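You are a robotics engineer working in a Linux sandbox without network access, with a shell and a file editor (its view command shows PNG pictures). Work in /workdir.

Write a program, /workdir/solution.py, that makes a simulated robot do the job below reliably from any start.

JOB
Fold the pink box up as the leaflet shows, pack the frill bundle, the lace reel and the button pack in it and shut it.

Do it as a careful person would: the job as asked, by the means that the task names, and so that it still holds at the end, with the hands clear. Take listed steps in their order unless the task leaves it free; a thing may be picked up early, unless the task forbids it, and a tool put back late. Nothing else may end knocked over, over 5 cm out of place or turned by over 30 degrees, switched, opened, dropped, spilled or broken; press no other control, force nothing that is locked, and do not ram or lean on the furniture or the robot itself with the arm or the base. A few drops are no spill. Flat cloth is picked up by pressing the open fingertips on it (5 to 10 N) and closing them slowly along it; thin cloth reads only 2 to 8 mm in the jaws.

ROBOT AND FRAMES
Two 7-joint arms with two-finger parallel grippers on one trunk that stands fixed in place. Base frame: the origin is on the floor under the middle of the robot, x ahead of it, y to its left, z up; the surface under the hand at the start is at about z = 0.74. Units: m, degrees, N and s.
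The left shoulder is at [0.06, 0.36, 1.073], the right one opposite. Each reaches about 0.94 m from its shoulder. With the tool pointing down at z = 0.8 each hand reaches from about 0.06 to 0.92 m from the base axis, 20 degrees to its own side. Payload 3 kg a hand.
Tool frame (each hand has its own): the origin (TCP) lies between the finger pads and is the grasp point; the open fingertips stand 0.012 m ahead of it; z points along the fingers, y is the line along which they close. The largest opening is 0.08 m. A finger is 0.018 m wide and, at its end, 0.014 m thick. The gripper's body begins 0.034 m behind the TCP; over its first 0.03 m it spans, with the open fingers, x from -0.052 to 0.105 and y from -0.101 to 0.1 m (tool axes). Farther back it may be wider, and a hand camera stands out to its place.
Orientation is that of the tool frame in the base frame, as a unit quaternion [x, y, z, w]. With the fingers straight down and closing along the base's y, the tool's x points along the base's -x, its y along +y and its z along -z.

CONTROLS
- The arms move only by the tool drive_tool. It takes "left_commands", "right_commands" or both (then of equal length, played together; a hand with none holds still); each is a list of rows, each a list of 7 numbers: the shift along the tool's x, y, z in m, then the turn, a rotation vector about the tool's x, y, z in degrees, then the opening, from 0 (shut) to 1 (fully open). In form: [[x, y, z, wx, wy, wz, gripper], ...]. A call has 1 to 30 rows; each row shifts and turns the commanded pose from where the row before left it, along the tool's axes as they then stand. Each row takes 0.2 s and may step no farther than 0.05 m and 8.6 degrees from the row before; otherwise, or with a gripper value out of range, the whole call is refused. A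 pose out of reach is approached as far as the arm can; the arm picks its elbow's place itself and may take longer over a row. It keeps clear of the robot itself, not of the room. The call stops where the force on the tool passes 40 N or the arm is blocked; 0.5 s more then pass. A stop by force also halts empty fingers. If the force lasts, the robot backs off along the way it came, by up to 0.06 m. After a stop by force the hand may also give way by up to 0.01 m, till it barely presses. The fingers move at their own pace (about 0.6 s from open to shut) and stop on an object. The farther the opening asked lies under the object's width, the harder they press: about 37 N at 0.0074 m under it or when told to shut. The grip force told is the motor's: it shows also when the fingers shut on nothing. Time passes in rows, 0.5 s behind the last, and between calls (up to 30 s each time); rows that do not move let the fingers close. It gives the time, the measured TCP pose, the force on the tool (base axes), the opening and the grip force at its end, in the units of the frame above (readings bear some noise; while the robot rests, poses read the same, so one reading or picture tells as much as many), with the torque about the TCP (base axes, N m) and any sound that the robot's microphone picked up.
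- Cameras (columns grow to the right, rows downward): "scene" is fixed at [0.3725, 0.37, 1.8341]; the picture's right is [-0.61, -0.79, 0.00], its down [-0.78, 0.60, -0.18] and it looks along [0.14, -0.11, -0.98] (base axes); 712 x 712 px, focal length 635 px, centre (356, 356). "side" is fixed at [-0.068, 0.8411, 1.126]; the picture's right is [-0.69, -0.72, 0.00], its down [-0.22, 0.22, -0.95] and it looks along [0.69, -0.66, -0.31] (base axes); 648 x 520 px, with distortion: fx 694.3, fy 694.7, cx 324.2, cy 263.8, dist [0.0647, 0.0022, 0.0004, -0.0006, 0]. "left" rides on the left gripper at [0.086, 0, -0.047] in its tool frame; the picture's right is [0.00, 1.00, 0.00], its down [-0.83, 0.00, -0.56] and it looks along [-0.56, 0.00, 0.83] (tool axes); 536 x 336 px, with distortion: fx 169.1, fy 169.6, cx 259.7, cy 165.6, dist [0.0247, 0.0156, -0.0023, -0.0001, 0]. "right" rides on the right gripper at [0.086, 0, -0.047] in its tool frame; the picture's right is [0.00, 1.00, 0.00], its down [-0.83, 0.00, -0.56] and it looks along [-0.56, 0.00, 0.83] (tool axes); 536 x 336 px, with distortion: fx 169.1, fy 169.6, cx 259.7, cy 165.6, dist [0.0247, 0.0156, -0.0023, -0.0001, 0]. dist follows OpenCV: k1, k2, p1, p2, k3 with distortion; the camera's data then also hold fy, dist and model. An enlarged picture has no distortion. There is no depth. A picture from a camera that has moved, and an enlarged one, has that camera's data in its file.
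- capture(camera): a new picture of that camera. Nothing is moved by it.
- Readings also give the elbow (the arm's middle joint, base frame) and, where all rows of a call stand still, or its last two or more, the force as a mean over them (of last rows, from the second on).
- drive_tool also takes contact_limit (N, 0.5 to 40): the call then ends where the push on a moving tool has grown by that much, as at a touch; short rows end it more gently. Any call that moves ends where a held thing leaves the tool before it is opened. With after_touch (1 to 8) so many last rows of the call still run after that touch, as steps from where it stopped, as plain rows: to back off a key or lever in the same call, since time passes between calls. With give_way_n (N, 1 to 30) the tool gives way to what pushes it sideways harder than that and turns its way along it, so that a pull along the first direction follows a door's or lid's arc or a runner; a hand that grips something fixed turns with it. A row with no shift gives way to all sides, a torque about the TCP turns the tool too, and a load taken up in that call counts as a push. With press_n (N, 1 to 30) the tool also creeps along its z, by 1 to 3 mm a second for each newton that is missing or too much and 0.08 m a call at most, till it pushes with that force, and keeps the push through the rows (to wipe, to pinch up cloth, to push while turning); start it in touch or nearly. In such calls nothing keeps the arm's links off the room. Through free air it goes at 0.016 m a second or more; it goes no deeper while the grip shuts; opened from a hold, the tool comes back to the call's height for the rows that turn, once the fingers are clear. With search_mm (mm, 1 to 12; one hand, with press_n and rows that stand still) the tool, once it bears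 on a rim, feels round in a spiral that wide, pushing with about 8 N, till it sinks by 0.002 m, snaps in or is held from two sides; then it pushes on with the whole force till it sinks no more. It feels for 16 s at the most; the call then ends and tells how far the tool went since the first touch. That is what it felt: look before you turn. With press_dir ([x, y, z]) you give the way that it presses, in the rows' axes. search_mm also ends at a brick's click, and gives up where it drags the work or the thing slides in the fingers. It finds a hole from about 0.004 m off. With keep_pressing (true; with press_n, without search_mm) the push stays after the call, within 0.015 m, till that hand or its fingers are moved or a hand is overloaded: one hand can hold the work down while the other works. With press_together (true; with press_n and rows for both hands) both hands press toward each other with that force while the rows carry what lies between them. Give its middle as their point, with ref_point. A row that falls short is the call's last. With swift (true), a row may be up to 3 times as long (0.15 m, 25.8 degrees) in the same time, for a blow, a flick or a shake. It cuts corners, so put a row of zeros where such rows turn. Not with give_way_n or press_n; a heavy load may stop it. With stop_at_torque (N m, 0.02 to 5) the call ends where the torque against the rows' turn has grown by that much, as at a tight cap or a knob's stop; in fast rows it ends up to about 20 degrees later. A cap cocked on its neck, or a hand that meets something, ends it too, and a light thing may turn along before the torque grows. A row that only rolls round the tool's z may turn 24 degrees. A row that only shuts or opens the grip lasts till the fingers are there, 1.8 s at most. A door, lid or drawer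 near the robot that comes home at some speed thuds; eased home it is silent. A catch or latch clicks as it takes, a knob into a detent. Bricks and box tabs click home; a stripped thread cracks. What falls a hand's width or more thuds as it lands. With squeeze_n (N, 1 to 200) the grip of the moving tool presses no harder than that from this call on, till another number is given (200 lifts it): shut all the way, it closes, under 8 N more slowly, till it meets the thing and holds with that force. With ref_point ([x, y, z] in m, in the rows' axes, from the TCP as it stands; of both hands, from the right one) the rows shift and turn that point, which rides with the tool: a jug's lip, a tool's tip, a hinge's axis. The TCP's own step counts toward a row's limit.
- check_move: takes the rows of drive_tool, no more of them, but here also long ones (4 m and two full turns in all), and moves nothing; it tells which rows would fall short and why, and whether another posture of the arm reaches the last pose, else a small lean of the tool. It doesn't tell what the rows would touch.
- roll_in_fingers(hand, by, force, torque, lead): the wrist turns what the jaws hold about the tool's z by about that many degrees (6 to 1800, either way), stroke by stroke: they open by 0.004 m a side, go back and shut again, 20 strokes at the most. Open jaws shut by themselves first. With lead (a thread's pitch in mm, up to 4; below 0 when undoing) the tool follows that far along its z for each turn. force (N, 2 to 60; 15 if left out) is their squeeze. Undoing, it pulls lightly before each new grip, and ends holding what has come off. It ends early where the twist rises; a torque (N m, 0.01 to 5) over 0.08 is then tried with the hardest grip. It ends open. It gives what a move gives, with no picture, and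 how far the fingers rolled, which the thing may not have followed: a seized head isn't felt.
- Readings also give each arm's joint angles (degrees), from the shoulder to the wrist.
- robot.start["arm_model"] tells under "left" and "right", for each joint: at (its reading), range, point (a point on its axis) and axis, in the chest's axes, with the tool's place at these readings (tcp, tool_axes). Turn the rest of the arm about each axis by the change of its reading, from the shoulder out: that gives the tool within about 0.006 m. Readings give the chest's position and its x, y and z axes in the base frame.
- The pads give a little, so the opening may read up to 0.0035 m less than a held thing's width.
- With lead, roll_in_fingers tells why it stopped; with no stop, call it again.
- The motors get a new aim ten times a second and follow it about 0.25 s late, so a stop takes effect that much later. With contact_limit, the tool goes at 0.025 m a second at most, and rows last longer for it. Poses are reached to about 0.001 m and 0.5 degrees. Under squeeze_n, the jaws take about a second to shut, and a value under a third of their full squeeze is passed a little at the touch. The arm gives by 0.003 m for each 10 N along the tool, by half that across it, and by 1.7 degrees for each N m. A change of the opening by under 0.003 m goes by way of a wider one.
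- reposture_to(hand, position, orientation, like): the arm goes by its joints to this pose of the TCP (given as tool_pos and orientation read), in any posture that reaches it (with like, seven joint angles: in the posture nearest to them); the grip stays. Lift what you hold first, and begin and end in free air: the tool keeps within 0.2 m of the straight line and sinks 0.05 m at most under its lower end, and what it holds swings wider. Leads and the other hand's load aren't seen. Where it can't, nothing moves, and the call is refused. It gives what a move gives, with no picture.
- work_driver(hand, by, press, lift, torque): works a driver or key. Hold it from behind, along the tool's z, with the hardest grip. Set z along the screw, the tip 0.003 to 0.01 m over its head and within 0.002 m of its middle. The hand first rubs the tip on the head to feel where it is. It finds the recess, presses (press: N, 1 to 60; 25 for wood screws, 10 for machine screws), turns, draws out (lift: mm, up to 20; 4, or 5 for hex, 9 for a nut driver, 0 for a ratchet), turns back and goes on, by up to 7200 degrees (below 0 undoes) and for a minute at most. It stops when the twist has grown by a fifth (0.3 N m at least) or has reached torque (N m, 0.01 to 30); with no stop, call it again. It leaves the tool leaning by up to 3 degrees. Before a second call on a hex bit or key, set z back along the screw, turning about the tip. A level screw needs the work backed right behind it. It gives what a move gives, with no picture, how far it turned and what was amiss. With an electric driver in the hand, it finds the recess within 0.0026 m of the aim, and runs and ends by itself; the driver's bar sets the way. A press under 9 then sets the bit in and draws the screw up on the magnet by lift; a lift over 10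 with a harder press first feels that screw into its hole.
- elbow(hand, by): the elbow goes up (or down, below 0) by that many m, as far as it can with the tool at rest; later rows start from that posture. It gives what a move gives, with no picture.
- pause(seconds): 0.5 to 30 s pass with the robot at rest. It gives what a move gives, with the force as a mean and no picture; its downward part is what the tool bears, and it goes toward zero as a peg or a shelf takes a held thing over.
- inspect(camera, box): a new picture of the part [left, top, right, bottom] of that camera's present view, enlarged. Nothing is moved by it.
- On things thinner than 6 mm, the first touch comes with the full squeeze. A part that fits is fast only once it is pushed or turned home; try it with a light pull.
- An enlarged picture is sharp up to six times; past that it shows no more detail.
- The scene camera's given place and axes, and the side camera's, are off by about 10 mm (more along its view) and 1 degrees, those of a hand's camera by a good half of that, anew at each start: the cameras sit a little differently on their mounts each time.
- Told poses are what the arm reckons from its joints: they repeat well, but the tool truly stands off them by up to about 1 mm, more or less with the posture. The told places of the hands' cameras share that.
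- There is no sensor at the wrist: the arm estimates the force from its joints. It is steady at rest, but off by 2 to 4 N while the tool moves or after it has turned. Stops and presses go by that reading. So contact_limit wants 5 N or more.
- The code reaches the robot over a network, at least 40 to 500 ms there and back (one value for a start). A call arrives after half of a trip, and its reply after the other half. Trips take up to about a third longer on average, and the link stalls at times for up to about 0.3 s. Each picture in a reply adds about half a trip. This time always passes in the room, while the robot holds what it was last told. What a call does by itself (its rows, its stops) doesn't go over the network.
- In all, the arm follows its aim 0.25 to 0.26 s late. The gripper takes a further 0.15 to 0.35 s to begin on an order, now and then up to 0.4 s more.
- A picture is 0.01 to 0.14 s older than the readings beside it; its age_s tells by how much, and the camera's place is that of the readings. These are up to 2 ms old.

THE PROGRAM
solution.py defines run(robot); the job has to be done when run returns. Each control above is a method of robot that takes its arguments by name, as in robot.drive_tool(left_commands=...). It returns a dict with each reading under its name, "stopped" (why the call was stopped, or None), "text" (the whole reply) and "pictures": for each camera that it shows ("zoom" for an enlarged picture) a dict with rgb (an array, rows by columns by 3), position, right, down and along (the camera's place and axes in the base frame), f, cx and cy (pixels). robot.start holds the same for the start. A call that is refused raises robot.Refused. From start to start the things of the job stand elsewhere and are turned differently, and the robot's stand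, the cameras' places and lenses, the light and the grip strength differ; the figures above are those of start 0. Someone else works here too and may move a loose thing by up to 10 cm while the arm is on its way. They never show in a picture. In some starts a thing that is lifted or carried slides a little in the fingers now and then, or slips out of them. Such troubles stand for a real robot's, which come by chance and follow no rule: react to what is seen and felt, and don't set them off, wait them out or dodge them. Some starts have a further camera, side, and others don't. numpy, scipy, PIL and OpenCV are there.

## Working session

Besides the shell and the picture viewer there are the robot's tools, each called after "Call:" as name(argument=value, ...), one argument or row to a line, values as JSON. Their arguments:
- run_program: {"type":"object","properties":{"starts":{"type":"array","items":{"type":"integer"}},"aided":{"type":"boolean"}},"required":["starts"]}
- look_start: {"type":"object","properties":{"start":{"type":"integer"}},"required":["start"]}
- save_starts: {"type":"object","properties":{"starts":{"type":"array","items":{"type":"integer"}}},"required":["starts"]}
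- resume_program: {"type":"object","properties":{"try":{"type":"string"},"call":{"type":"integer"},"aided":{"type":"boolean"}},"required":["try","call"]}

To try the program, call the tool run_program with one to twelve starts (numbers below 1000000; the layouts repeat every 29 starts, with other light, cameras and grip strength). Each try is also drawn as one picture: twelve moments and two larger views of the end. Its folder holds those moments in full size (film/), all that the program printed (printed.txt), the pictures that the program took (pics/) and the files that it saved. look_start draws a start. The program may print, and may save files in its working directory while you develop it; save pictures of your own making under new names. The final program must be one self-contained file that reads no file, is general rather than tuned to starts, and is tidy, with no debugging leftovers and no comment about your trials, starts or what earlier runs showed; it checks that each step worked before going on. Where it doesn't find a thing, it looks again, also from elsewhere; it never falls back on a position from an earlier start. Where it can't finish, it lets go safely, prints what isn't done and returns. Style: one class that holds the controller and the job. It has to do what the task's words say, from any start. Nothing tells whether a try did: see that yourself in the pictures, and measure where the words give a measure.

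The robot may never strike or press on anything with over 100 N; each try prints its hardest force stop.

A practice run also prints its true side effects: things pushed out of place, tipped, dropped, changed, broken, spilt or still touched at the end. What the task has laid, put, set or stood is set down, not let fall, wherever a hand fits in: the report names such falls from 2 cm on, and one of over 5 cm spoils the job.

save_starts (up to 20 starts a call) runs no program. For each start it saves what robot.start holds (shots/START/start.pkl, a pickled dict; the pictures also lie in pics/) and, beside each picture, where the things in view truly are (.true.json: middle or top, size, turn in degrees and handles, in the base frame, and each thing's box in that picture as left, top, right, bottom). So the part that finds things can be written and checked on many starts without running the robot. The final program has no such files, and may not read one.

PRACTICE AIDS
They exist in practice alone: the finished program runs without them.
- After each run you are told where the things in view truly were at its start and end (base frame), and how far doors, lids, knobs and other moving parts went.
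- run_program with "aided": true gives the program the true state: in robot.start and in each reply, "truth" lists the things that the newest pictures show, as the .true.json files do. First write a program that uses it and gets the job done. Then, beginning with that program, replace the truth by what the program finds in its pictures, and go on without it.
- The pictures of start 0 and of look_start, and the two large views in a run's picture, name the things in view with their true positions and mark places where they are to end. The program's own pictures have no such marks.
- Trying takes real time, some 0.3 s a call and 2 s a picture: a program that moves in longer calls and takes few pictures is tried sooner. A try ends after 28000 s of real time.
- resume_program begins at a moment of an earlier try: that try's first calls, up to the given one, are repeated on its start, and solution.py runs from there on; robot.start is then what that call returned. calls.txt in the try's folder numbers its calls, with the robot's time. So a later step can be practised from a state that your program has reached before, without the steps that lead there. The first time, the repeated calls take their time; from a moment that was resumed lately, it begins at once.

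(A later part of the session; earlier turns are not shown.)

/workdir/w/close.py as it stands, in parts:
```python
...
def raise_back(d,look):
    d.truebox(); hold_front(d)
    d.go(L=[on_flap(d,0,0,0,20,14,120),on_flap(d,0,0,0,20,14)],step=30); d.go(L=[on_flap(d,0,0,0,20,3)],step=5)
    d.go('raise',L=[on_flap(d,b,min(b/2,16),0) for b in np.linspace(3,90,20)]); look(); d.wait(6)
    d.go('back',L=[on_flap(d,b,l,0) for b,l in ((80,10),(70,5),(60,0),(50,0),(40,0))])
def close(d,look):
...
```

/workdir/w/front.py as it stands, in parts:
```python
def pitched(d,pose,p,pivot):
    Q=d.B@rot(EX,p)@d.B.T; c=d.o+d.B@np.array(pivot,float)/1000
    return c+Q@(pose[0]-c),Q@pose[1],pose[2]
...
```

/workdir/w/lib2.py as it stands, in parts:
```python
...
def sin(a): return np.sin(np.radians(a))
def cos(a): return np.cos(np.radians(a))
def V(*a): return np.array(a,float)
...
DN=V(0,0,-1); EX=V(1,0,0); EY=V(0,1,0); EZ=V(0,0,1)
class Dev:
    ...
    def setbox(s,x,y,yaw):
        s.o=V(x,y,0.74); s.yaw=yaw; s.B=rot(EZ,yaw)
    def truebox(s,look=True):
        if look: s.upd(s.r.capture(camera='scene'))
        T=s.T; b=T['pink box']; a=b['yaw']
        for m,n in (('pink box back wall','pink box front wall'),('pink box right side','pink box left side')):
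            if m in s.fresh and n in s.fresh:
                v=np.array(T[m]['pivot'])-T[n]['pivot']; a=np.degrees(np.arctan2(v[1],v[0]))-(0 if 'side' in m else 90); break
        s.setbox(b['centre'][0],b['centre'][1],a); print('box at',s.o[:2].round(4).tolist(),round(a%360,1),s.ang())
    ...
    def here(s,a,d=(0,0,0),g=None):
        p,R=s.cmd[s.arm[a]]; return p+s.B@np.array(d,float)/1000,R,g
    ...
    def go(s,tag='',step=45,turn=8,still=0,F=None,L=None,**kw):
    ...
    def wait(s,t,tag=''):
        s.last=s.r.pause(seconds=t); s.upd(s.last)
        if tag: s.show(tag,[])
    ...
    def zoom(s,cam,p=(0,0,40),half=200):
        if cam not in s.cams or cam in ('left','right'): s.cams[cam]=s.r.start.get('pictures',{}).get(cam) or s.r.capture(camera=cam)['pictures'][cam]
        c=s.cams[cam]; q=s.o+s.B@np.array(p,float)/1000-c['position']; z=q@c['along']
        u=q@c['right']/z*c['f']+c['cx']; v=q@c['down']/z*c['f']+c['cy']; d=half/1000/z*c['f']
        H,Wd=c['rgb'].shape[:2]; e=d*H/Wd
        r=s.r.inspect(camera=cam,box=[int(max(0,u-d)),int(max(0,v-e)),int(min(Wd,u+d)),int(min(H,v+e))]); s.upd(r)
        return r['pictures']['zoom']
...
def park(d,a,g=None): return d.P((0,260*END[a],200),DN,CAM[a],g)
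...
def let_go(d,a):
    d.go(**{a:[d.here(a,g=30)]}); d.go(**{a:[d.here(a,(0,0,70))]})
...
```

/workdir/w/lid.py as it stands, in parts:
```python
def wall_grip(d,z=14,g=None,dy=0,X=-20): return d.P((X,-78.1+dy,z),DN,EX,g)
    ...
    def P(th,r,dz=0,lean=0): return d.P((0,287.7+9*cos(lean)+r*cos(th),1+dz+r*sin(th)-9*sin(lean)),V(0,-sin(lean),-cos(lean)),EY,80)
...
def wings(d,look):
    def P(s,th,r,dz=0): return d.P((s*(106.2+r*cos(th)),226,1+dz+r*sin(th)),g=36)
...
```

```bash
cd /workdir; cat w/lid.py; cat w/close.py; cat w/e14.py; cat w/mk.sh; cat w/v.py
```

```text
def wall_grip(d,z=14,g=None,dy=0,X=-20): return d.P((X,-78.1+dy,z),DN,EX,g)
def flap(d,look):
    def P(th,r,dz=0,lean=0): return d.P((0,287.7+9*cos(lean)+r*cos(th),1+dz+r*sin(th)-9*sin(lean)),V(0,-sin(lean),-cos(lean)),EY,80)
    d.go(L=[P(0,51,100),P(0,51,10)]); d.go(L=[P(0,51)],step=3)
    d.go('sq',L=[P(0,41)],F=[wall_grip(d,dy=3)],step=1.5)
    ths=list(range(8,97,8))
    d.go('flap',L=[P(t,np.interp(t,[0,90],[41,40.5])) for t in ths],F=[wall_grip(d,dy=np.interp(t,[40,80],[3,0])) for t in ths]); look()
    d.wait(5)
    d.go('rel',L=[P(80,41),P(62,44),P(45,52),P(40,60),P(40,60,100)],step=20)
def wings(d,look):
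    def P(s,th,r,dz=0): return d.P((s*(106.2+r*cos(th)),226,1+dz+r*sin(th)),g=36)
    def both(seq,tag='',**kw): return d.go(tag,F=[P(-1,*q) for q in seq],L=[P(1,*q) for q in seq],**kw)
    both([(0,50,130)]); both([(0,50,10)]); both([(0,50)],step=3); both([(0,39.3)],'sq',step=1.5)
    both([(a,39.3+a/80) for a in range(8,81,8)],'arc'); look(); d.wait(4)
    both([(65,42),(50,47),(35,54),(35,60,110)],'rel',step=20)
    d.go(L=[d.P((100,350,200),DN,EY,0)],F=[d.P((-50,100,150),DN,-EY,80)]); d.truebox()
    if min(d.now('Rw'),d.now('Lw'))<33: return
    d.go(F=[d.P((0,145,70),DN,-EY),d.P((0,145,8),DN,-EY)],step=25); d.go('press',F=[d.P((0,145,-3.5),DN,-EY)],step=1.5)
    for s in (1,-1):
        def Q(th,out=0,dz=0):
            c=corner(th,0,43.6,10); return d.P((s*(97.2+c[0]+14+out),250,1.33+c[1]+dz),DN-EY*sin(8),EY,0)
        d.go(L=[Q(38,8,90),Q(38,8)],step=30)
        d.go('swept',L=[Q(t) for t in np.linspace(38,150,12)],step=10); d.wait(8)
        d.go('back',L=[Q(t) for t in np.linspace(135,70,5)]+[Q(70,0,80)],step=25)
    look(); d.go(F=[d.here('F',(0,0,120))])
U=lambda a:V(cos(a),sin(a)); N=lambda a:V(sin(a),-cos(a))
def fold(b,l): return V(81.5,1.33)+53.2*U(b)+153*U(b+l)
def rear(d,c,lean,G,X=20):
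    c=c+(14+G/2)*V(cos(lean),-sin(lean))
    return d.P((X,c[0],c[1]),V(0,-sin(lean),-cos(lean)),EX,G)
def on_flap(d,b,l,G,r=20,out=0,dz=0,f=58):
    a=b+l+f
    return rear(d,fold(b,l)+r*U(a)+1.33*N(a)+V(out,dz),np.interp(b+l,[40,105],[25,0]),G)
def hold_front(d):
    d.go(F=[wall_grip(d,120,36),wall_grip(d,70)]); d.go(F=[wall_grip(d,30)],step=20); d.go('hold',F=[d.here('F',g=0)])
def raise_back(d,look):
    d.truebox(); hold_front(d)
    d.go(L=[on_flap(d,0,0,0,20,14,120),on_flap(d,0,0,0,20,14)],step=30); d.go(L=[on_flap(d,0,0,0,20,3)],step=5)
    d.go('raise',L=[on_flap(d,b,min(b/2,16),0) for b in np.linspace(3,90,20)]); look(); d.wait(6)
    d.go('back',L=[on_flap(d,b,l,0) for b,l in ((80,10),(70,5),(60,0),(50,0),(40,0))])
def close(d,look):
    G=68
    d.go(L=[on_flap(d,38,0,G)],still=4)
    d.go('upright',L=[on_flap(d,b,l,G,10) for b,l in ((50,0),(60,4),(70,8),(80,12),(90,18))],step=15)
    d.go(F=[d.here('F',g=30)]); d.go(F=[d.here('F',(0,0,35)),d.P((-20,-200,130),DN,EX),tuck(d,-150,120)])
    def on_fold(l):
        K=fold(90,l); return rear(d,V(K[0]-9,K[1]+1.5+max(0,9*np.tan(np.radians(32-l)))),0,G)
    d.go('down',L=[on_fold(l) for l in range(24,61,4)],step=12); look()
    def on_lid(s,al,lean):
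        c=V(81.5,54.53)+s*U(180-al)+1.33*N(180-al)
        return rear(d,c+14*V(-cos(lean),sin(lean)),lean,G)
    def straddle(al):
        B=V(83.3,42); p=V(81.5,54.53)+1.33*N(180-al); u=U(180-al); q=p-B
        s=-q@u+np.sqrt((q@u)**2-q@q+G*G); v=p+s*u-B
        return on_lid(s,al,np.degrees(np.arctan2(v[1],-v[0])))
    lead=lambda s,lean:rear(d,V(81.5,54.53)+s*U(150)+1.33*N(150),lean,G)
    d.go('slide',L=[lead(148,4)]+[lead(s,np.interp(s,[70,140],[29,6])) for s in range(140,69,-10)]+[straddle(30)],step=10,turn=4); look()
    d.go(F=[tuck(d,-105,104)],step=20)
    d.go('tuck',F=[tuck(d,y,z) for y,z in ((-88,102),(-80,94),(-72,87),(-64,82))],step=5); look()
    seq=((27,-64,75),(24,-64,68),(21,-65,66),(18,-67,66),(16,-68,66),(13.5,-69,66))
    d.go('enter',L=[straddle(a) for a,_,_ in seq],F=[tuck(d,y,z) for _,y,z in seq]); look()
    d.go(F=[tuck(d,-80,68),tuck(d,-150,120)],step=15)
    d.go('shut',L=[straddle(a) for a in (10,7,4,1,-1.5)]); d.wait(8,'held')
    d.go('off',L=[d.here('L',(0,5,3)),d.here('L',(0,20,100))],step=10); look()
    d.wait(30,'30s')
def tuck(d,y,z,lean=25): return d.P((0,y-9*cos(lean),z-9*sin(lean)),V(0,sin(lean),-cos(lean)),-EY,60)
def run(robot):
    d=Dev(robot); d.setbox(0.47,0.083,179.6); d.g['left']=0; d.g['right']=0; X=-20
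    d.zoom('scene',(0,50,30),260); show=d.show; d.show=lambda *a,**k:None
    def K(g,z,lean=0,cmd=None):
        c=V(-83,z)+g/2*V(cos(lean),sin(lean))
        return d.P((X,c[0],c[1]),V(0,sin(lean),-cos(lean)),EX,g if cmd is None else cmd)
    d.go(F=[K(12,14,10,0)],turn=4); d.go(F=[K(10,14,-8,0)],turn=4);d.go(F=[K(10,14,0,0)],turn=4)
    let_go(d,'L'); d.go(L=[park(d,'L')])
    d.setbox(0.47,0.18,180); d.go(F=[d.here('F',(0,0,2)),wall_grip(d,16),wall_grip(d)],step=15); d.truebox()
    d.show=show; flap(d,lambda:0); d.show=lambda *a,**k:None
    d.go(F=[d.here('F',g=30)]); d.go(F=[d.here('F',(0,0,120))]); d.truebox()
    wings(d,lambda:0); d.show=show
    d.go(F=[park(d,'F')],L=[d.P((0,400,200),DN,EX)])
    look=lambda:d.zoom('side',(0,30,100),200)
    raise_back(d,look); close(d,look)
#!/bin/sh
cd /workdir; cat w/lib2.py "$@" > solution.py; python3 -m py_compile solution.py
import sys,glob,os
from PIL import Image,ImageDraw
a=sys.argv[1:]+[None]*5
run=sorted(glob.glob('/workdir/runs/*'))[-1] if a[0] in (None,'-') else glob.glob('/workdir/runs/%s*'%a[0])[0]
cols=int(a[1] or 2); W=int(a[2] or 500)
fs=sorted(glob.glob(run+'/pics/*.png'))
if not os.environ.get('ALL'): fs=[f for f in fs if 'zoom' in f]
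fs=fs[int(a[3] or 0):int(a[4]) if a[4] else None]
ims=[Image.open(f).convert('RGB') for f in fs]; ims=[i.resize((W,i.height*W//i.width)) for i in ims]
rows=[ims[i:i+cols] for i in range(0,len(ims),cols)]
M=Image.new('RGB',(W*min(cols,len(ims)),sum(max(i.height for i in r) for r in rows))); y=0;k=0
for r in rows:
    for j,i in enumerate(r):
        M.paste(i,(j*W,y)); ImageDraw.Draw(M).text((j*W+3,y+2),os.path.basename(fs[k])[:-4],fill=(255,255,0)); k+=1
    y+=max(i.height for i in r)
M.save('/workdir/w/v.png'); print(run,len(fs))
```

View /workdir/w/leaf.png

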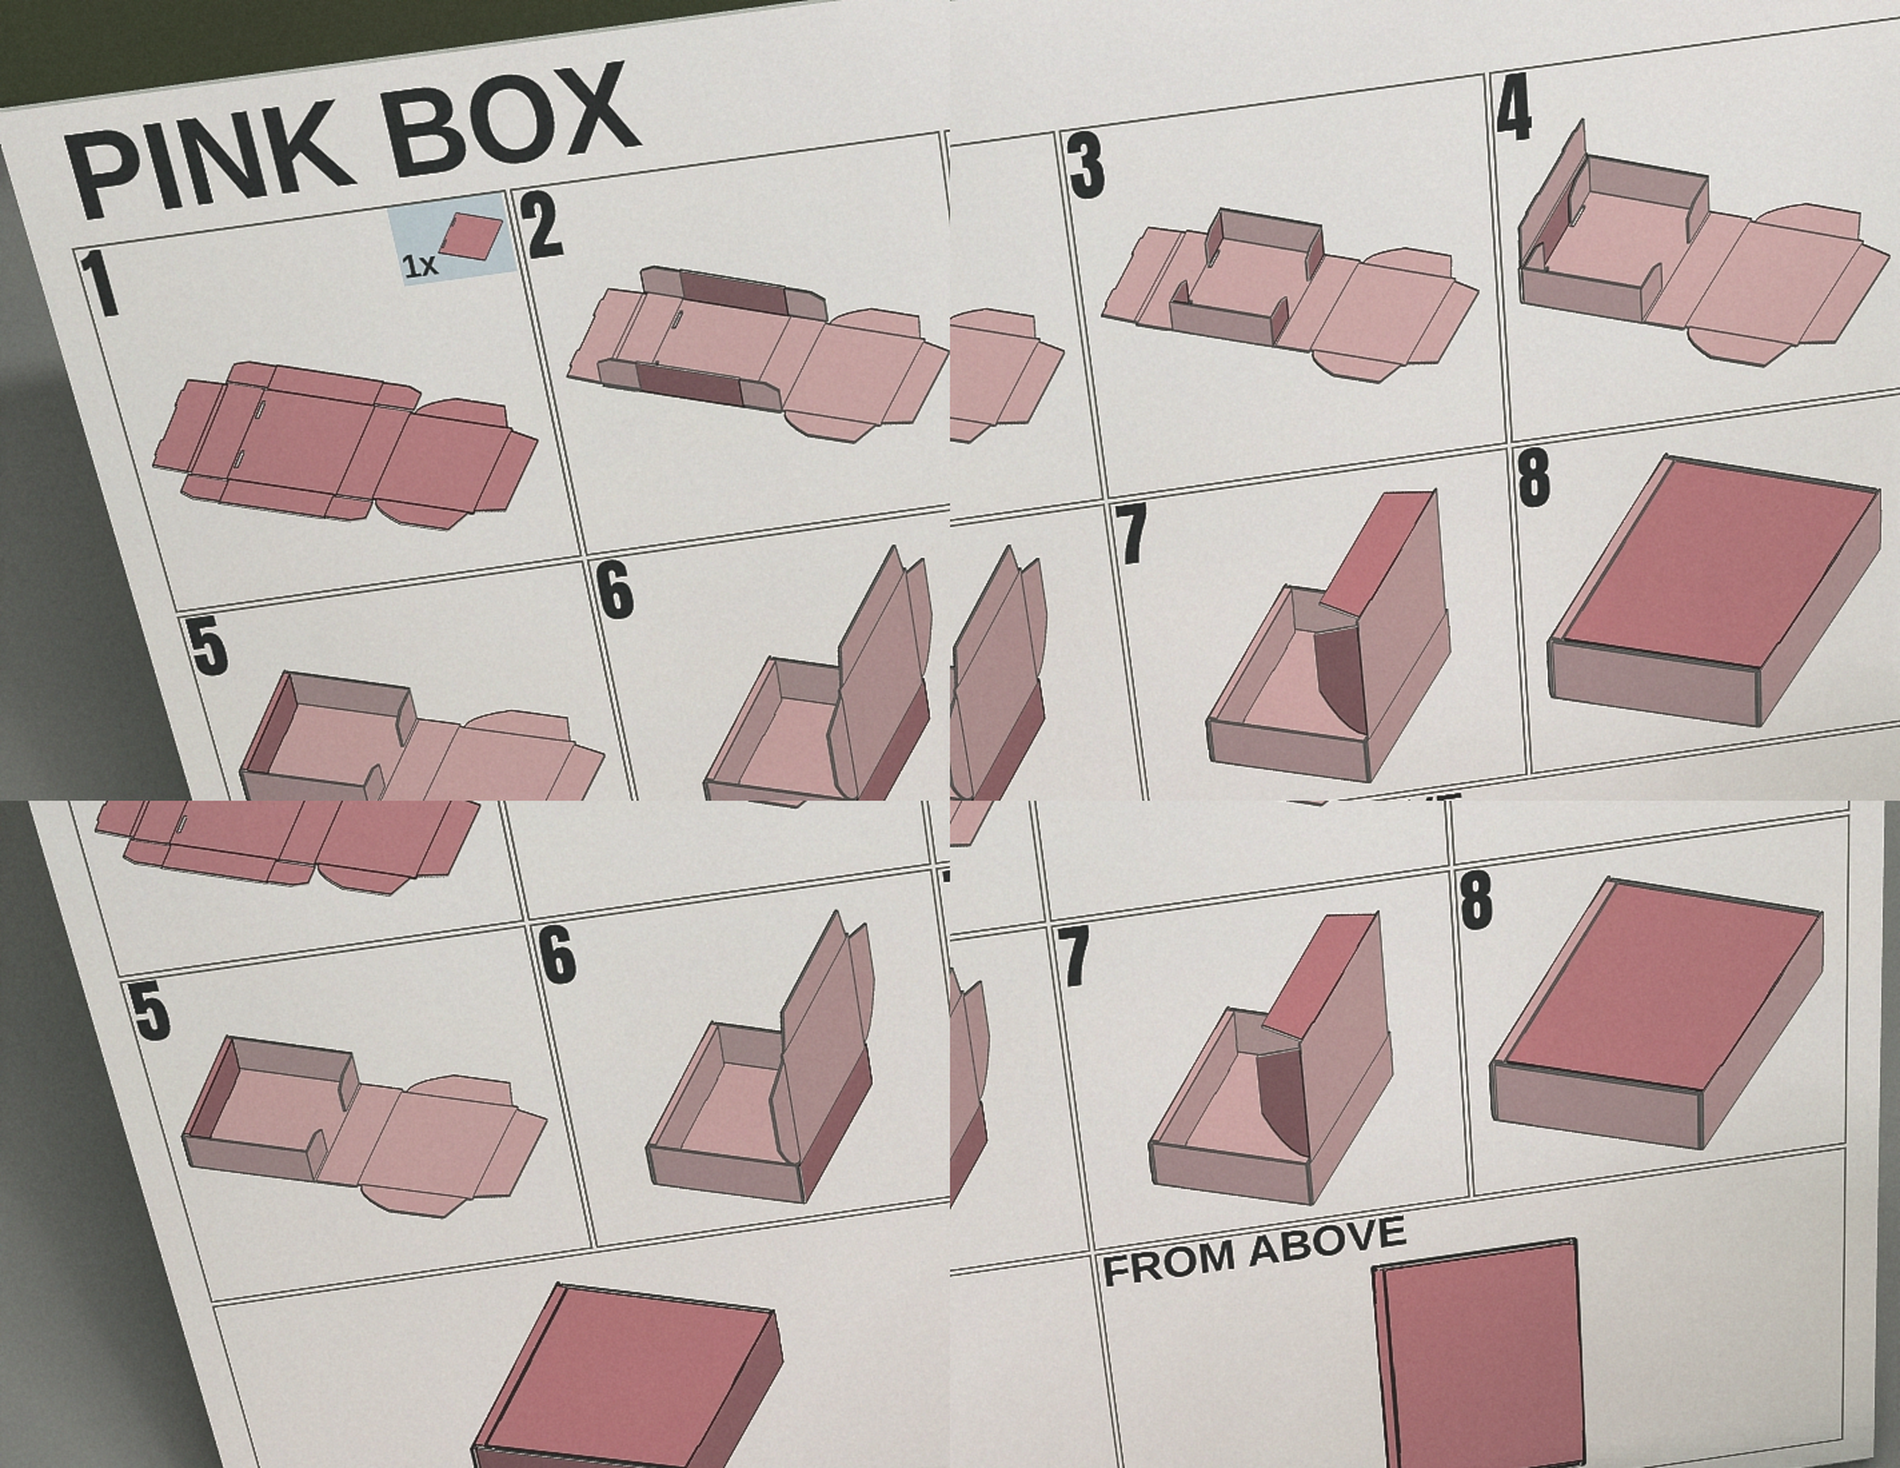

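View /workdir/start0/pics/000_scene.png

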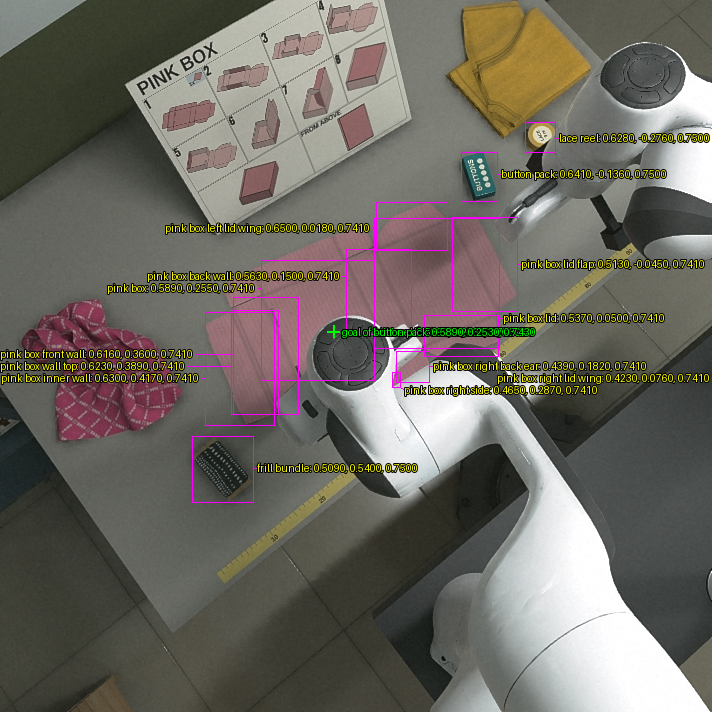

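```bash
cd /workdir; cat runs/023_start12/printed.txt | head -40; echo; cat runs/024_start12/printed.txt | head -30; echo; cat runs/025_start12/printed.txt | head -30; head -30 runs/025_start12/calls.txt | cut -c1-150; wc -l runs/02[345]*/calls.txt
```

```text
rock: l(-20,-76,14) e(0,2,-1) F(-2,1,3) g10.4 Rs=90 Ls=88 Rfe=90 Lfe=90 Rbe=83 Lbe=83 fw=90 wt=70 iw=110 bw=-1 Lw=1 |-0,2,2 y-1 t1 
   !! heard: click, click
rock: l(-20,-77,13) F(-2,-6,7) g10.1 Rs=90 Ls=89 Rfe=90 Lfe=90 Rbe=83 Lbe=83 fw=90 wt=81 iw=100 Lw=1 |1,3,1 y-1 t0 
rock: l(-20,-76,13) F(-2,-2,4) g9.1 Rs=90 Ls=89 Rfe=90 Lfe=90 Rbe=83 Lbe=83 fw=90 wt=80 iw=100 Lw=1 |1,2,2 y-1 t0 
carry: l(-20,-75,13) e(0,3,-1) F(4,-1,9) g9.1 Rs=90 Ls=89 Rfe=90 Lfe=90 Rbe=83 Lbe=83 fw=90 wt=80 iw=100 Lw=1 |-0,3,1 y0 t0 
box at [0.47, 0.177] 180.0 Rs=90 Ls=89 Rfe=90 Lfe=90 Rbe=83 Lbe=83 fw=90 wt=80 iw=100 Lw=1 |0,0,2 y0 t0
sq: l(-20,-77,13) e(0,-5,-1) F(0,-20,5) g9.1 r(-3,343,1) e(-3,7,0) F(-2,28,4) g79.6 Rs=90 Ls=89 Rfe=90 Lfe=90 Rbe=83 Lbe=83 fw=90 wt=80 iw=100 Lw=1 |0,1,1 y0 t0 
flap: l(-19,-77,13) F(1,-4,6) g9.1 r(-3,284,41) e(-3,-5,10) F(0,2,27) g79.6 Rs=90 Ls=89 Rfe=90 Lfe=90 Lbe=83 fw=90 wt=80 iw=100 flap=110 Lw=1 |1,2,1 y1 t0 
rel: r(-3,341,139) e(-3,-2,-0) F(-2,4,1) g79.6 Rs=90 Ls=89 Rfe=90 Lfe=90 Rbe=83 Lbe=83 fw=90 wt=80 iw=100 flap=60 |1,3,2 y0 t0 
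box at [0.469, 0.174] 180.3 Rs=90 Ls=89 Rfe=90 Lfe=90 Rbe=83 Lbe=83 fw=90 wt=80 iw=99 flap=60 |0,0,1 y-0 t0
sq: l(-151,227,1) e(-7,1,-0) F(-19,2,-0) g35.9 r(150,224,1) e(5,-2,-0) F(22,4,5) g35.9 Rs=90 Ls=89 Rfe=90 Rbe=83 Lbe=83 flap=60 Lw=1 |1,-1,2 y1 t0 
arc: l(-132,229,36) F(0,-1,0) g36.1 r(131,224,36) F(0,1,-1) g35.9 Rs=90 Ls=89 Rfe=90 Rbe=83 Lbe=83 flap=60 Rw=21 Lw=30 |4,-3,1 y-2 t0 stopped in row 9 (right hand): the force on the tool passed its limit at 40
rel: l(-155,225,145) F(0,-1,-0) g36.1 r(155,226,145) F(-1,3,0) g35.9 Rs=90 Ls=89 Lfe=90 Rbe=83 Lbe=83 flap=60 Rw=21 Lw=30 |4,-3,1 y-2 t0 
box at [0.465, 0.177] 178.3 Rs=90 Ls=89 Lfe=90 Rbe=83 Lbe=83 wt=80 iw=99 flap=60 Lw=30 |0,0,1 y-0 t0
press: l(-1,145,3) e(-1,0,7) F(2,-2,17) g79.8 Rs=90 Ls=89 Rbe=83 Lbe=83 wt=80 iw=99 flap=60 Rw=21 Lw=30 |-0,1,2 y-0 t0 
swept: r(130,252,33) F(-4,5,0) g0.0 Rs=90 Ls=89 Rbe=83 Lbe=83 wt=80 iw=99 flap=60 Rw=21 Lw=30 |0,-2,2 y4 t0 stopped in row 6 (left hand): the force on the tool passed its limit at 40 
back: r(128,251,112) F(-3,5,-1) g0.0 Rs=90 Ls=89 Rbe=83 Lbe=83 wt=80 iw=99 flap=60 Rw=21 Lw=30 |0,-2,2 y4 t0 
swept: r(-82,250,19) F(-3,5,0) g0.0 Rs=90 Ls=89 Rbe=83 Lbe=83 wt=80 iw=99 flap=60 Rw=21 Lw=22 |3,-7,2 y2 t0 
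back: r(-127,250,112) F(-3,5,-1) g0.0 Rs=90 Ls=89 Rbe=83 Lbe=83 wt=80 iw=99 flap=60 Rw=21 Lw=22 |2,-7,2 y2 t0 
box at [0.463, 0.184] 180.0 Rs=90 Ls=89 Rfe=90 Lfe=90 fw=90 wt=80 iw=99 flap=60 Rw=21 |0,0,2 y0 t0

rock: l(-20,-76,14) e(0,2,-1) F(-2,1,3) g10.4 Rs=90 Ls=88 Rfe=90 Lfe=90 Rbe=83 Lbe=83 fw=90 wt=70 iw=110 bw=-1 Lw=1 |-0,2,2 y-1 t1 
   !! heard: click, click
rock: l(-20,-77,13) F(-2,-6,7) g10.1 Rs=90 Ls=89 Rfe=90 Lfe=90 Rbe=83 Lbe=83 fw=90 wt=81 iw=100 Lw=1 |1,3,1 y-1 t0 
rock: l(-20,-76,13) F(-2,-2,4) g9.1 Rs=90 Ls=89 Rfe=90 Lfe=90 Rbe=83 Lbe=83 fw=90 wt=80 iw=100 Lw=1 |1,2,2 y-1 t0 
carry: l(-20,-75,13) e(1,3,-1) F(2,-1,4) g9.1 Rs=90 Ls=89 Rfe=90 Lfe=90 Rbe=83 Lbe=83 fw=90 wt=80 iw=100 Lw=1 |-0,3,2 y0 t0 
box at [0.47, 0.177] 180.0 Rs=90 Ls=89 Rfe=90 Lfe=90 Rbe=83 Lbe=83 fw=90 wt=80 iw=100 Lw=1 |0,0,2 y0 t0
sq: l(-20,-77,13) e(0,-4,-1) F(1,-20,3) g9.1 r(-3,343,1) e(-3,7,0) F(1,26,4) g79.6 Rs=90 Ls=89 Rfe=90 Lfe=90 Rbe=83 Lbe=83 fw=90 wt=80 iw=100 Lw=1 |0,2,1 y0 t0 
flap: l(-20,-78,13) F(1,-1,-1) g9.1 r(-2,336,23) F(-2,5,1) g79.6 Rs=90 Ls=89 Rfe=90 Lfe=90 Rbe=83 Lbe=83 fw=90 wt=80 iw=100 flap=12 Lw=1 |0,1,2 y0 t0 stopped in row 6 (right hand): the force on the tool passed its limit at 40
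rel: r(0,344,139) F(-3,4,0) g79.6 Rs=90 Ls=89 Rfe=90 Lfe=90 Rbe=83 Lbe=83 fw=90 wt=80 iw=100 flap=12 |-1,1,2 y0 t0 
box at [0.471, 0.176] 180.3 Rs=90 Ls=89 Rfe=90 Lfe=90 Rbe=83 Lbe=83 fw=90 wt=80 iw=99 flap=12 |0,0,1 y-0 t0
sq: l(-151,224,3) e(-6,-2,2) F(-11,0,-1) g35.9 r(150,225,2) e(5,-1,1) F(11,1,-1) g35.9 Rs=90 Ls=89 Rfe=90 Rbe=83 Lbe=83 flap=12 Lw=1 |1,-1,2 y1 t0 
arc: l(-117,225,46) e(-4,-1,5) F(-6,-2,6) g35.9 r(115,226,45) e(1,0,4) F(7,1,8) g35.9 Rs=90 Ls=89 Rfe=90 Rbe=83 Lbe=83 flap=12 Rw=76 Lw=78 |-0,-1,2 y1 t0 
rel: l(-155,226,145) F(2,1,-0) g35.9 r(155,227,147) F(0,2,-0) g35.9 Rs=90 Ls=89 Lfe=90 Rbe=83 Lbe=83 flap=12 Rw=43 Lw=44 |-1,-1,1 y-0 t0 
box at [0.472, 0.177] 180.4 Rs=90 Ls=89 Lfe=90 Rbe=83 Lbe=83 fw=90 wt=80 iw=99 Lw=44 |0,0,1 y-0 t0
press: l(0,144,3) e(0,-1,7) F(4,-3,15) g80.1 Rs=90 Ls=89 Rbe=83 Lbe=83 wt=80 iw=99 flap=12 Rw=43 Lw=44 |0,0,1 y-0 t0 
swept: r(83,251,21) e(0,1,2) F(1,8,3) g0.0 Rs=90 Ls=89 Rbe=83 Lbe=83 wt=80 iw=99 flap=11 Rw=147 Lw=44 |0,1,2 y-0 t0 
back: r(127,251,112) F(-2,5,-1) g0.0 Rs=90 Ls=89 Rbe=83 Lbe=83 wt=80 iw=99 flap=11 Rw=88 Lw=44 |0,1,2 y-0 t0 
swept: r(-83,251,22) e(0,1,2) F(-3,6,6) g0.0 Rs=90 Ls=89 Rbe=83 Lbe=83 wt=80 iw=99 flap=11 Rw=88 Lw=146 |0,1,2 y-0 t0 
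back: r(-127,251,112) F(-1,5,-1) g0.0 Rs=90 Ls=89 Rbe=83 Lbe=83 wt=80 iw=99 flap=11 Rw=88 Lw=87 |0,1,2 y-0 t0 
box at [0.472, 0.176] 180.3 Rs=90 Ls=89 Rfe=90 Lfe=90 fw=90 wt=80 iw=99 flap=11 Rw=88 Lw=87 |0,0,2 y-0 t0

   !! heard: click, click
box at [0.469, 0.177] 179.6 Rs=90 Ls=89 Rfe=90 Lfe=90 Rbe=83 Lbe=83 fw=90 wt=80 iw=100 Lw=1 |0,0,2 y0 t0
sq: l(-20,-78,13) e(0,-3,-1) F(0,-13,4) g9.1 r(-3,343,1) e(-3,5,0) F(-2,20,3) g79.6 Rs=90 Ls=89 Rfe=90 Lfe=90 Rbe=83 Lbe=83 fw=90 wt=80 iw=100 Lw=1 |-1,1,1 y0 t0 
flap: l(-20,-82,13) F(0,-5,0) g9.1 r(-2,333,29) F(-3,8,2) g79.6 Rs=90 Ls=89 Rfe=90 Lfe=90 Rbe=83 Lbe=83 fw=90 wt=80 iw=100 lid=1 flap=29 Lw=1 |0,-3,2 y0 t0 stopped in row 7 (right hand): the force on the tool passed its limit at 40
rel: r(0,342,140) F(-2,5,0) g79.6 Rs=90 Ls=89 Rfe=90 Lfe=90 Rbe=83 Lbe=83 fw=90 wt=80 iw=100 flap=16 |0,-1,2 y0 t0 
box at [0.469, 0.178] 180.0 Rs=90 Ls=89 Rfe=90 Lfe=90 Rbe=83 Lbe=83 fw=90 wt=80 iw=99 flap=16 Lw=1 |0,0,1 y0 t0
box at [0.469, 0.178] 180.0 Rs=90 Ls=89 Lfe=90 Rbe=83 Lbe=83 fw=90 wt=80 iw=99 flap=16 Rw=43 Lw=43 |0,0,1 y0 t0
box at [0.469, 0.177] 179.7 Rs=90 Ls=89 Rfe=90 Lfe=90 fw=90 wt=80 iw=99 flap=16 Rw=87 Lw=88 |0,0,2 y0 t0
hold: l(-20,-76,30) e(0,2,-0) F(0,0,-0) g9.1 Rs=90 Ls=89 Rfe=90 Lfe=90 Rbe=83 Lbe=83 fw=90 wt=80 iw=100 flap=16 |-0,3,2 y0 t0 
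: r(20,325,14) F(1,1,4) g10.1 Rs=90 Ls=89 Rfe=90 Lfe=90 Lbe=83 fw=90 wt=80 iw=100 flap=8 Rw=87 Lw=88 |-1,3,2 y0 t0 stopped in row 8 (right hand): the force on the tool passed its limit at 40
   !! right hand out of reach, approached as far as the arm can: row 19 (row 19: the arm would meet the other arm; short by 0.008 m and 1.0 degrees)
raise: r(20,60,216) F(0,2,0) g0.0 Rs=90 Ls=89 Rfe=90 Lfe=90 Rbe=83 Lbe=83 fw=90 wt=80 iw=100 Rw=87 |-1,2,2 y0 t0 
back: r(19,251,149) F(-1,1,-1) g0.0 Rs=90 Ls=89 Rfe=90 Lfe=90 Lbe=83 fw=90 wt=80 iw=100 flap=12 Rw=87 |-0,2,2 y0 t0 
upright: r(20,73,204) F(0,2,-1) g68.1 Rs=90 Ls=89 Rfe=90 Lfe=90 Rbe=83 Lbe=83 fw=90 wt=80 iw=100 Rw=87 |-0,2,2 y0 t0 
down: r(20,-12,132) F(0,3,2) g68.1 Rs=90 Ls=89 Rfe=90 Lfe=90 Rbe=83 Lbe=83 fw=90 wt=80 iw=99 |-1,2,2 y0 t0 
slide: r(19,58,64) F(-1,4,1) g68.1 Rs=90 Ls=89 Rfe=90 Lfe=90 Rbe=83 Lbe=83 fw=90 wt=80 iw=99 |-1,2,2 y0 t0 
tuck: l(0,-73,78) F(1,2,0) g60.3 Rs=90 Ls=89 Rfe=90 Lfe=90 Rbe=83 Lbe=83 fw=90 wt=80 iw=99 |-1,2,2 y0 t0 
enter: l(0,-78,62) F(0,2,-1) g60.3 r(19,54,56) F(-1,1,2) g68.1 Rs=90 Ls=89 Rfe=90 Lfe=90 Rbe=83 Lbe=83 fw=90 wt=80 iw=99 |-1,2,2 y0 t0 
shut: r(19,51,48) F(-1,3,1) g68.1 Rs=90 Ls=89 Rfe=90 Lfe=90 Rbe=83 Lbe=83 fw=90 wt=80 iw=99 |-1,2,2 y0 t0 
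held: Rs=90 Ls=89 Rfe=90 Lfe=90 Rbe=83 Lbe=83 fw=90 wt=80 iw=99 |-1,2,2 y0 t0 
off: r(20,70,148) F(-2,1,0) g68.1 Rs=90 Ls=89 Rfe=90 Lfe=90 Rbe=83 Lbe=83 fw=90 wt=80 iw=99 |-1,2,2 y0 t0 
30s: Rs=90 Ls=89 Rfe=90 Lfe=90 Rbe=83 Lbe=83 fw=90 wt=80 iw=99 |-1,2,2 y0 t0 
1 0.2 s capture
2 2.9 s drive_tool
3 5.0 s drive_tool
4 6.7 s drive_tool
5 9.2 s drive_tool
6 12.1 s drive_tool
7 16.9 s pause
8 19.4 s drive_tool
9 22.7 s drive_tool
10 23.1 s capture
11 27.7 s drive_tool
12 29.2 s drive_tool
13 30.9 s drive_tool
14 33.2 s drive_tool
15 34.7 s drive_tool
16 35.8 s drive_tool
17 37.3 s drive_tool
18 39.8 s drive_tool
19 50.7 s pause
20 53.2 s drive_tool
21 55.5 s drive_tool
22 55.8 s capture
23 59.4 s drive_tool
24 60.9 s drive_tool
25 62.8 s drive_tool
26 64.3 s drive_tool
27 65.5 s drive_tool
28 67.8 s drive_tool
29 71.5 s drive_tool
30 82.4 s pause
 145 runs/023_start12/calls.txt
 145 runs/024_start12/calls.txt
 169 runs/025_start12/calls.txt
 459 total
```

```bash
cd /workdir; cat > w/flap.py <<'EOF'
def flap2(d,look):
    piv=(0,-83,0); hold=wall_grip(d)
    def K(th,zc,g=None,r=14):
        cy=-83+np.sqrt(370.7**2-zc**2)
        return d.P((20,cy+r*cos(th),1.33+zc+r*sin(th)),V(0,-cos(th),-sin(th)),EX,g)
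    d.go('pitch',F=[pitched(d,hold,10,piv)],turn=3)
    d.go(L=[K(45,130,72,90),K(45,48,72,60)]); look()
    d.go('in',L=[K(45,48)],step=15); look()
    d.go('pinch',L=[K(45,48,0)],still=3); look()
    ks=np.linspace(0,1,7)[1:]
    d.go('level',F=[pitched(d,hold,10*(1-k),piv) for k in ks],L=[K(45+30*k,48*(1-k)) for k in ks]); look()
    d.go('over',L=[K(t,0) for t in (82,89,96,103,108)]); d.wait(6)
    d.go('back',L=[K(t,0) for t in (100,92,84,76,68,62)])
    d.go(L=[K(62,0,20)],still=2); d.go('off',L=[K(62,0,20,70),K(62,100,20,70)])
EOF
cat > w/e15.py <<'EOF'
def run(robot):
    d=Dev(robot); d.setbox(0.47,0.083,179.6); d.g['left']=0; d.g['right']=0; X=-20
    d.zoom('scene',(0,50,30),260); show=d.show; d.show=lambda *a,**k:None
    def K(g,z,lean=0,cmd=None):
        c=V(-83,z)+g/2*V(cos(lean),sin(lean))
        return d.P((X,c[0],c[1]),V(0,sin(lean),-cos(lean)),EX,g if cmd is None else cmd)
    d.go(F=[K(12,14,10,0)],turn=4); d.go(F=[K(10,14,-8,0)],turn=4);d.go(F=[K(10,14,0,0)],turn=4)
    let_go(d,'L'); d.go(L=[park(d,'L')])
    d.setbox(0.47,0.18,180); d.go(F=[d.here('F',(0,0,2)),wall_grip(d,16),wall_grip(d)],step=15); d.truebox()
    d.show=show; flap2(d,lambda:d.zoom('side',(0,200,50),200)); d.show=lambda *a,**k:None
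    d.go(F=[d.here('F',g=30)]); d.go(F=[d.here('F',(0,0,120))]); d.truebox()
    wings(d,lambda:0); d.show=show
    d.go(F=[park(d,'F')],L=[d.P((0,400,200),DN,EX)]); d.truebox()
EOF
w/mk.sh w/front.py w/lid.py w/flap.py w/e15.py
```

```text
(no output)
```

Call:
resume_program(
  try="022_start12",
  call=99,
  aided=true,
)

```text
start 12: the program ran to its end; ended at 340 s after 50 calls; force stops 0; side effects: none; picture: runs/026_start12/film.png
truly, at the start (base frame, m): pink box middle [0.527, 0.117, 0.741], turned -179.0 degrees; frill bundle middle [0.369, 0.333, 0.75], turned -104.0 degrees; pink box inside top [0.527, 0.115, 0.743], turned -179.0 degrees; lace reel middle [0.513, -0.315, 0.75], turned 19.0 degrees; button pack middle [0.411, -0.267, 0.75], turned -13.0 degrees; pink box lid flap middle [0.533, -0.193, 0.741], turned to 0.0 degrees (shut 90.0, open 0.0); pink box inner wall middle [0.524, 0.284, 0.741], turned to -0.0 degrees (shut 90.0, open 0.0); pink box wall top middle [0.524, 0.255, 0.741], turned to -0.0 degrees (shut 90.0, open 0.0); pink box front wall middle [0.525, 0.225, 0.741], turned to -0.0 degrees (shut 90.0, open 0.0); pink box lid middle [0.531, -0.094, 0.741], turned to 0.0 degrees (shut 90.0, open 0.0); pink box left lid wing middle [0.649, -0.095, 0.741], turned to 0.0 degrees (shut 90.0, open 0.0); pink box right front ear middle [0.397, 0.222, 0.741], turned to -0.0 degrees (shut 90.0, open 0.0); pink box left front ear middle [0.653, 0.227, 0.741], turned to -0.0 degrees (shut 90.0, open 0.0); pink box right lid wing middle [0.414, -0.1, 0.741], turned to 0.0 degrees (shut 90.0, open 0.0); pink box back wall middle [0.529, 0.009, 0.741], turned to -0.0 degrees (shut 90.0, open 0.0); pink box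 left back ear middle [0.657, 0.012, 0.741], turned to 0.0 degrees (shut 90.0, open 0.0)
truly, at the end (base frame, m): pink box middle [0.469, 0.174, 0.742], turned 180.0 degrees; frill bundle middle [0.369, 0.333, 0.75], turned -104.0 degrees; pink box inside top [0.469, 0.172, 0.743], turned 180.0 degrees; lace reel middle [0.513, -0.315, 0.75], turned 19.0 degrees; button pack middle [0.408, -0.274, 0.75], turned -4.0 degrees; pink box lid flap middle [0.468, -0.125, 0.761], turned to 60.2 degrees (shut 90.0, open 0.0); pink box wall top middle [0.469, 0.253, 0.795], turned to 79.9 degrees (shut 90.0, open 0.0); pink box front wall middle [0.469, 0.256, 0.768], turned to 89.6 degrees (shut 90.0, open 0.0); pink box inner wall middle [0.469, 0.249, 0.77], turned to 99.2 degrees (shut 90.0, open 0.0); pink box left front ear middle [0.542, 0.252, 0.769], turned to 89.6 degrees (shut 90.0, open 0.0); pink box left lid wing middle [0.566, -0.041, 0.762], turned to 89.4 degrees (shut 90.0, open 0.0); pink box lid middle [0.468, -0.037, 0.741], turned to 0.0 degrees (shut 90.0, open 0.0); pink box right lid wing middle [0.371, -0.04, 0.762], turned to 88.1 degrees (shut 90.0, open 0.0); pink box right side middle [0.368, 0.174, 0.768], turned to 90.3 degrees (shut 90.0, open 0.0); pink box left side middle [0.571, 0.174, 0.768], turned to 88.7 degrees (shut 90.0, open 0.0); pink scarf middle [0.745, 0.509, 0.758], its own corners [[0.784, 0.484, 0.741], [0.845, 0.59, 0.741], [0.65, 0.602, 0.741], [0.615, 0.441, 0.741]], 37% lying open
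truly, parts that move: pink box lid flap turns from 90 (shut) to 0 (open) degrees: 0 at the start, 0 to 106 on the way, 60.2 at the end; pink box inner wall turns from 90 (shut) to 0 (open) degrees: -0 at the start, -0 to 110.6 on the way, 99.2 at the end; pink box wall top turns from 90 (shut) to 0 (open) degrees: -0 at the start, -0 to 98.1 on the way, 79.9 at the end; pink box front wall turns from 90 (shut) to 0 (open) degrees: -0 at the start, -0 to 90.5 on the way, 89.6 at the end; pink box lid turns from 90 (shut) to 0 (open) degrees: 0 at the start, -0.7 to 2.8 on the way, 0 at the end; pink box left lid wing turns from 90 (shut) to 0 (open) degrees: 0 at the start, 0 to 150.6 on the way, 89.4 at the end; pink box right front ear turns from 90 (shut) to 0 (open) degrees: -0 at the start, -0 to 90 on the way, 89.6 at the end; pink box left front ear turns from 90 (shut) to 0 (open) degrees: -0 at the start, -0 to 91.1 on the way, 89.6 at the end
   !! heard: click, click
box at [0.469, 0.177] 179.7 Rs=90 Ls=89 Rfe=90 Lfe=90 Rbe=83 Lbe=83 fw=90 wt=80 iw=100 Lw=1 |0,0,2 y0 t0
pitch: l(-20,-78,13) e(0,3,-2) F(1,-1,1) g9.1 Rs=90 Ls=89 Rfe=90 Lfe=90 Rbe=83 Lbe=83 fw=90 wt=80 iw=100 bw=-2 Lw=1 |-0,1,15 y0 t9 
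in: r(19,292,59) e(-1,-2,-0) F(0,5,2) g72.0 Rs=90 Ls=89 Rfe=90 Lfe=90 fw=90 wt=80 iw=100 Lw=1 |-0,1,14 y0 t9 
pinch: r(18,291,59) e(-2,-3,0) F(-1,1,1) g2.6 Rs=90 Ls=89 Rfe=90 Lfe=90 fw=90 wt=80 iw=100 lid=2 flap=36 Lw=1 |1,2,14 y0 t9 
level: l(-20,-77,13) F(1,-3,-1) g9.1 r(18,291,15) e(-2,0,0) F(0,6,2) g2.6 Rs=90 Ls=89 Rfe=90 Lfe=90 fw=90 wt=80 iw=100 lid=3 flap=72 Lw=1 |1,1,2 y0 t0 
over: r(18,285,15) e(-2,2,0) F(1,11,2) g2.6 Rs=90 Ls=89 Rfe=90 Lfe=90 fw=90 wt=80 iw=100 lid=2 flap=106 Lw=1 |0,-1,1 y0 t0 
back: r(17,294,15) e(-3,-1,1) F(-2,5,0) g2.6 Rs=90 Ls=89 Rfe=90 Lfe=90 fw=90 wt=80 iw=100 lid=2 flap=60 Lw=1 |1,2,2 y0 t0 
off: r(18,305,163) e(-2,-1,-0) F(-1,3,-1) g19.5 Rs=90 Ls=89 Rfe=90 Lfe=90 Rbe=83 Lbe=83 fw=90 wt=80 iw=100 flap=60 |-0,3,2 y0 t0 
box at [0.469, 0.174] 179.7 Rs=90 Ls=89 Rfe=90 Lfe=90 Rbe=83 Lbe=83 fw=90 wt=80 iw=99 flap=60 |0,0,1 y0 t0
box at [0.468, 0.175] 179.7 Rs=90 Ls=89 Lfe=90 Rbe=83 Lbe=83 wt=80 iw=99 flap=60 Lw=46 |0,0,1 y0 t0
box at [0.469, 0.174] 180.0 Rs=90 Ls=89 Rfe=90 Lfe=90 fw=90 wt=80 iw=99 flap=60 Rw=88 Lw=89 |0,0,2 y0 t0
```

```bash
cd /workdir
sed -i 's/np.interp(b+l,\[40,105\],\[25,0\])/np.interp(b+l,[40,105],[25,10])/' w/close.py
sed -i 's/wall_grip(d,120,36),wall_grip(d,70)\]); d.go(F=\[wall_grip(d,30)\]/wall_grip(d,120,36,X=-40),wall_grip(d,70,X=-40)]); d.go(F=[wall_grip(d,30,X=-40)]/' w/close.py
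cat > w/e16.py <<'EOF'
def run(robot):
    d=Dev(robot); d.setbox(0.469,0.174,180)
    look=lambda:d.zoom('side',(0,30,100),200)
    raise_back(d,look); close(d,look)
EOF
w/mk.sh w/front.py w/lid.py w/close.py w/e16.py; tail -2 runs/026_start12/calls.txt
```

```text
148 339.2 s drive_tool
149 339.6 s capture
```

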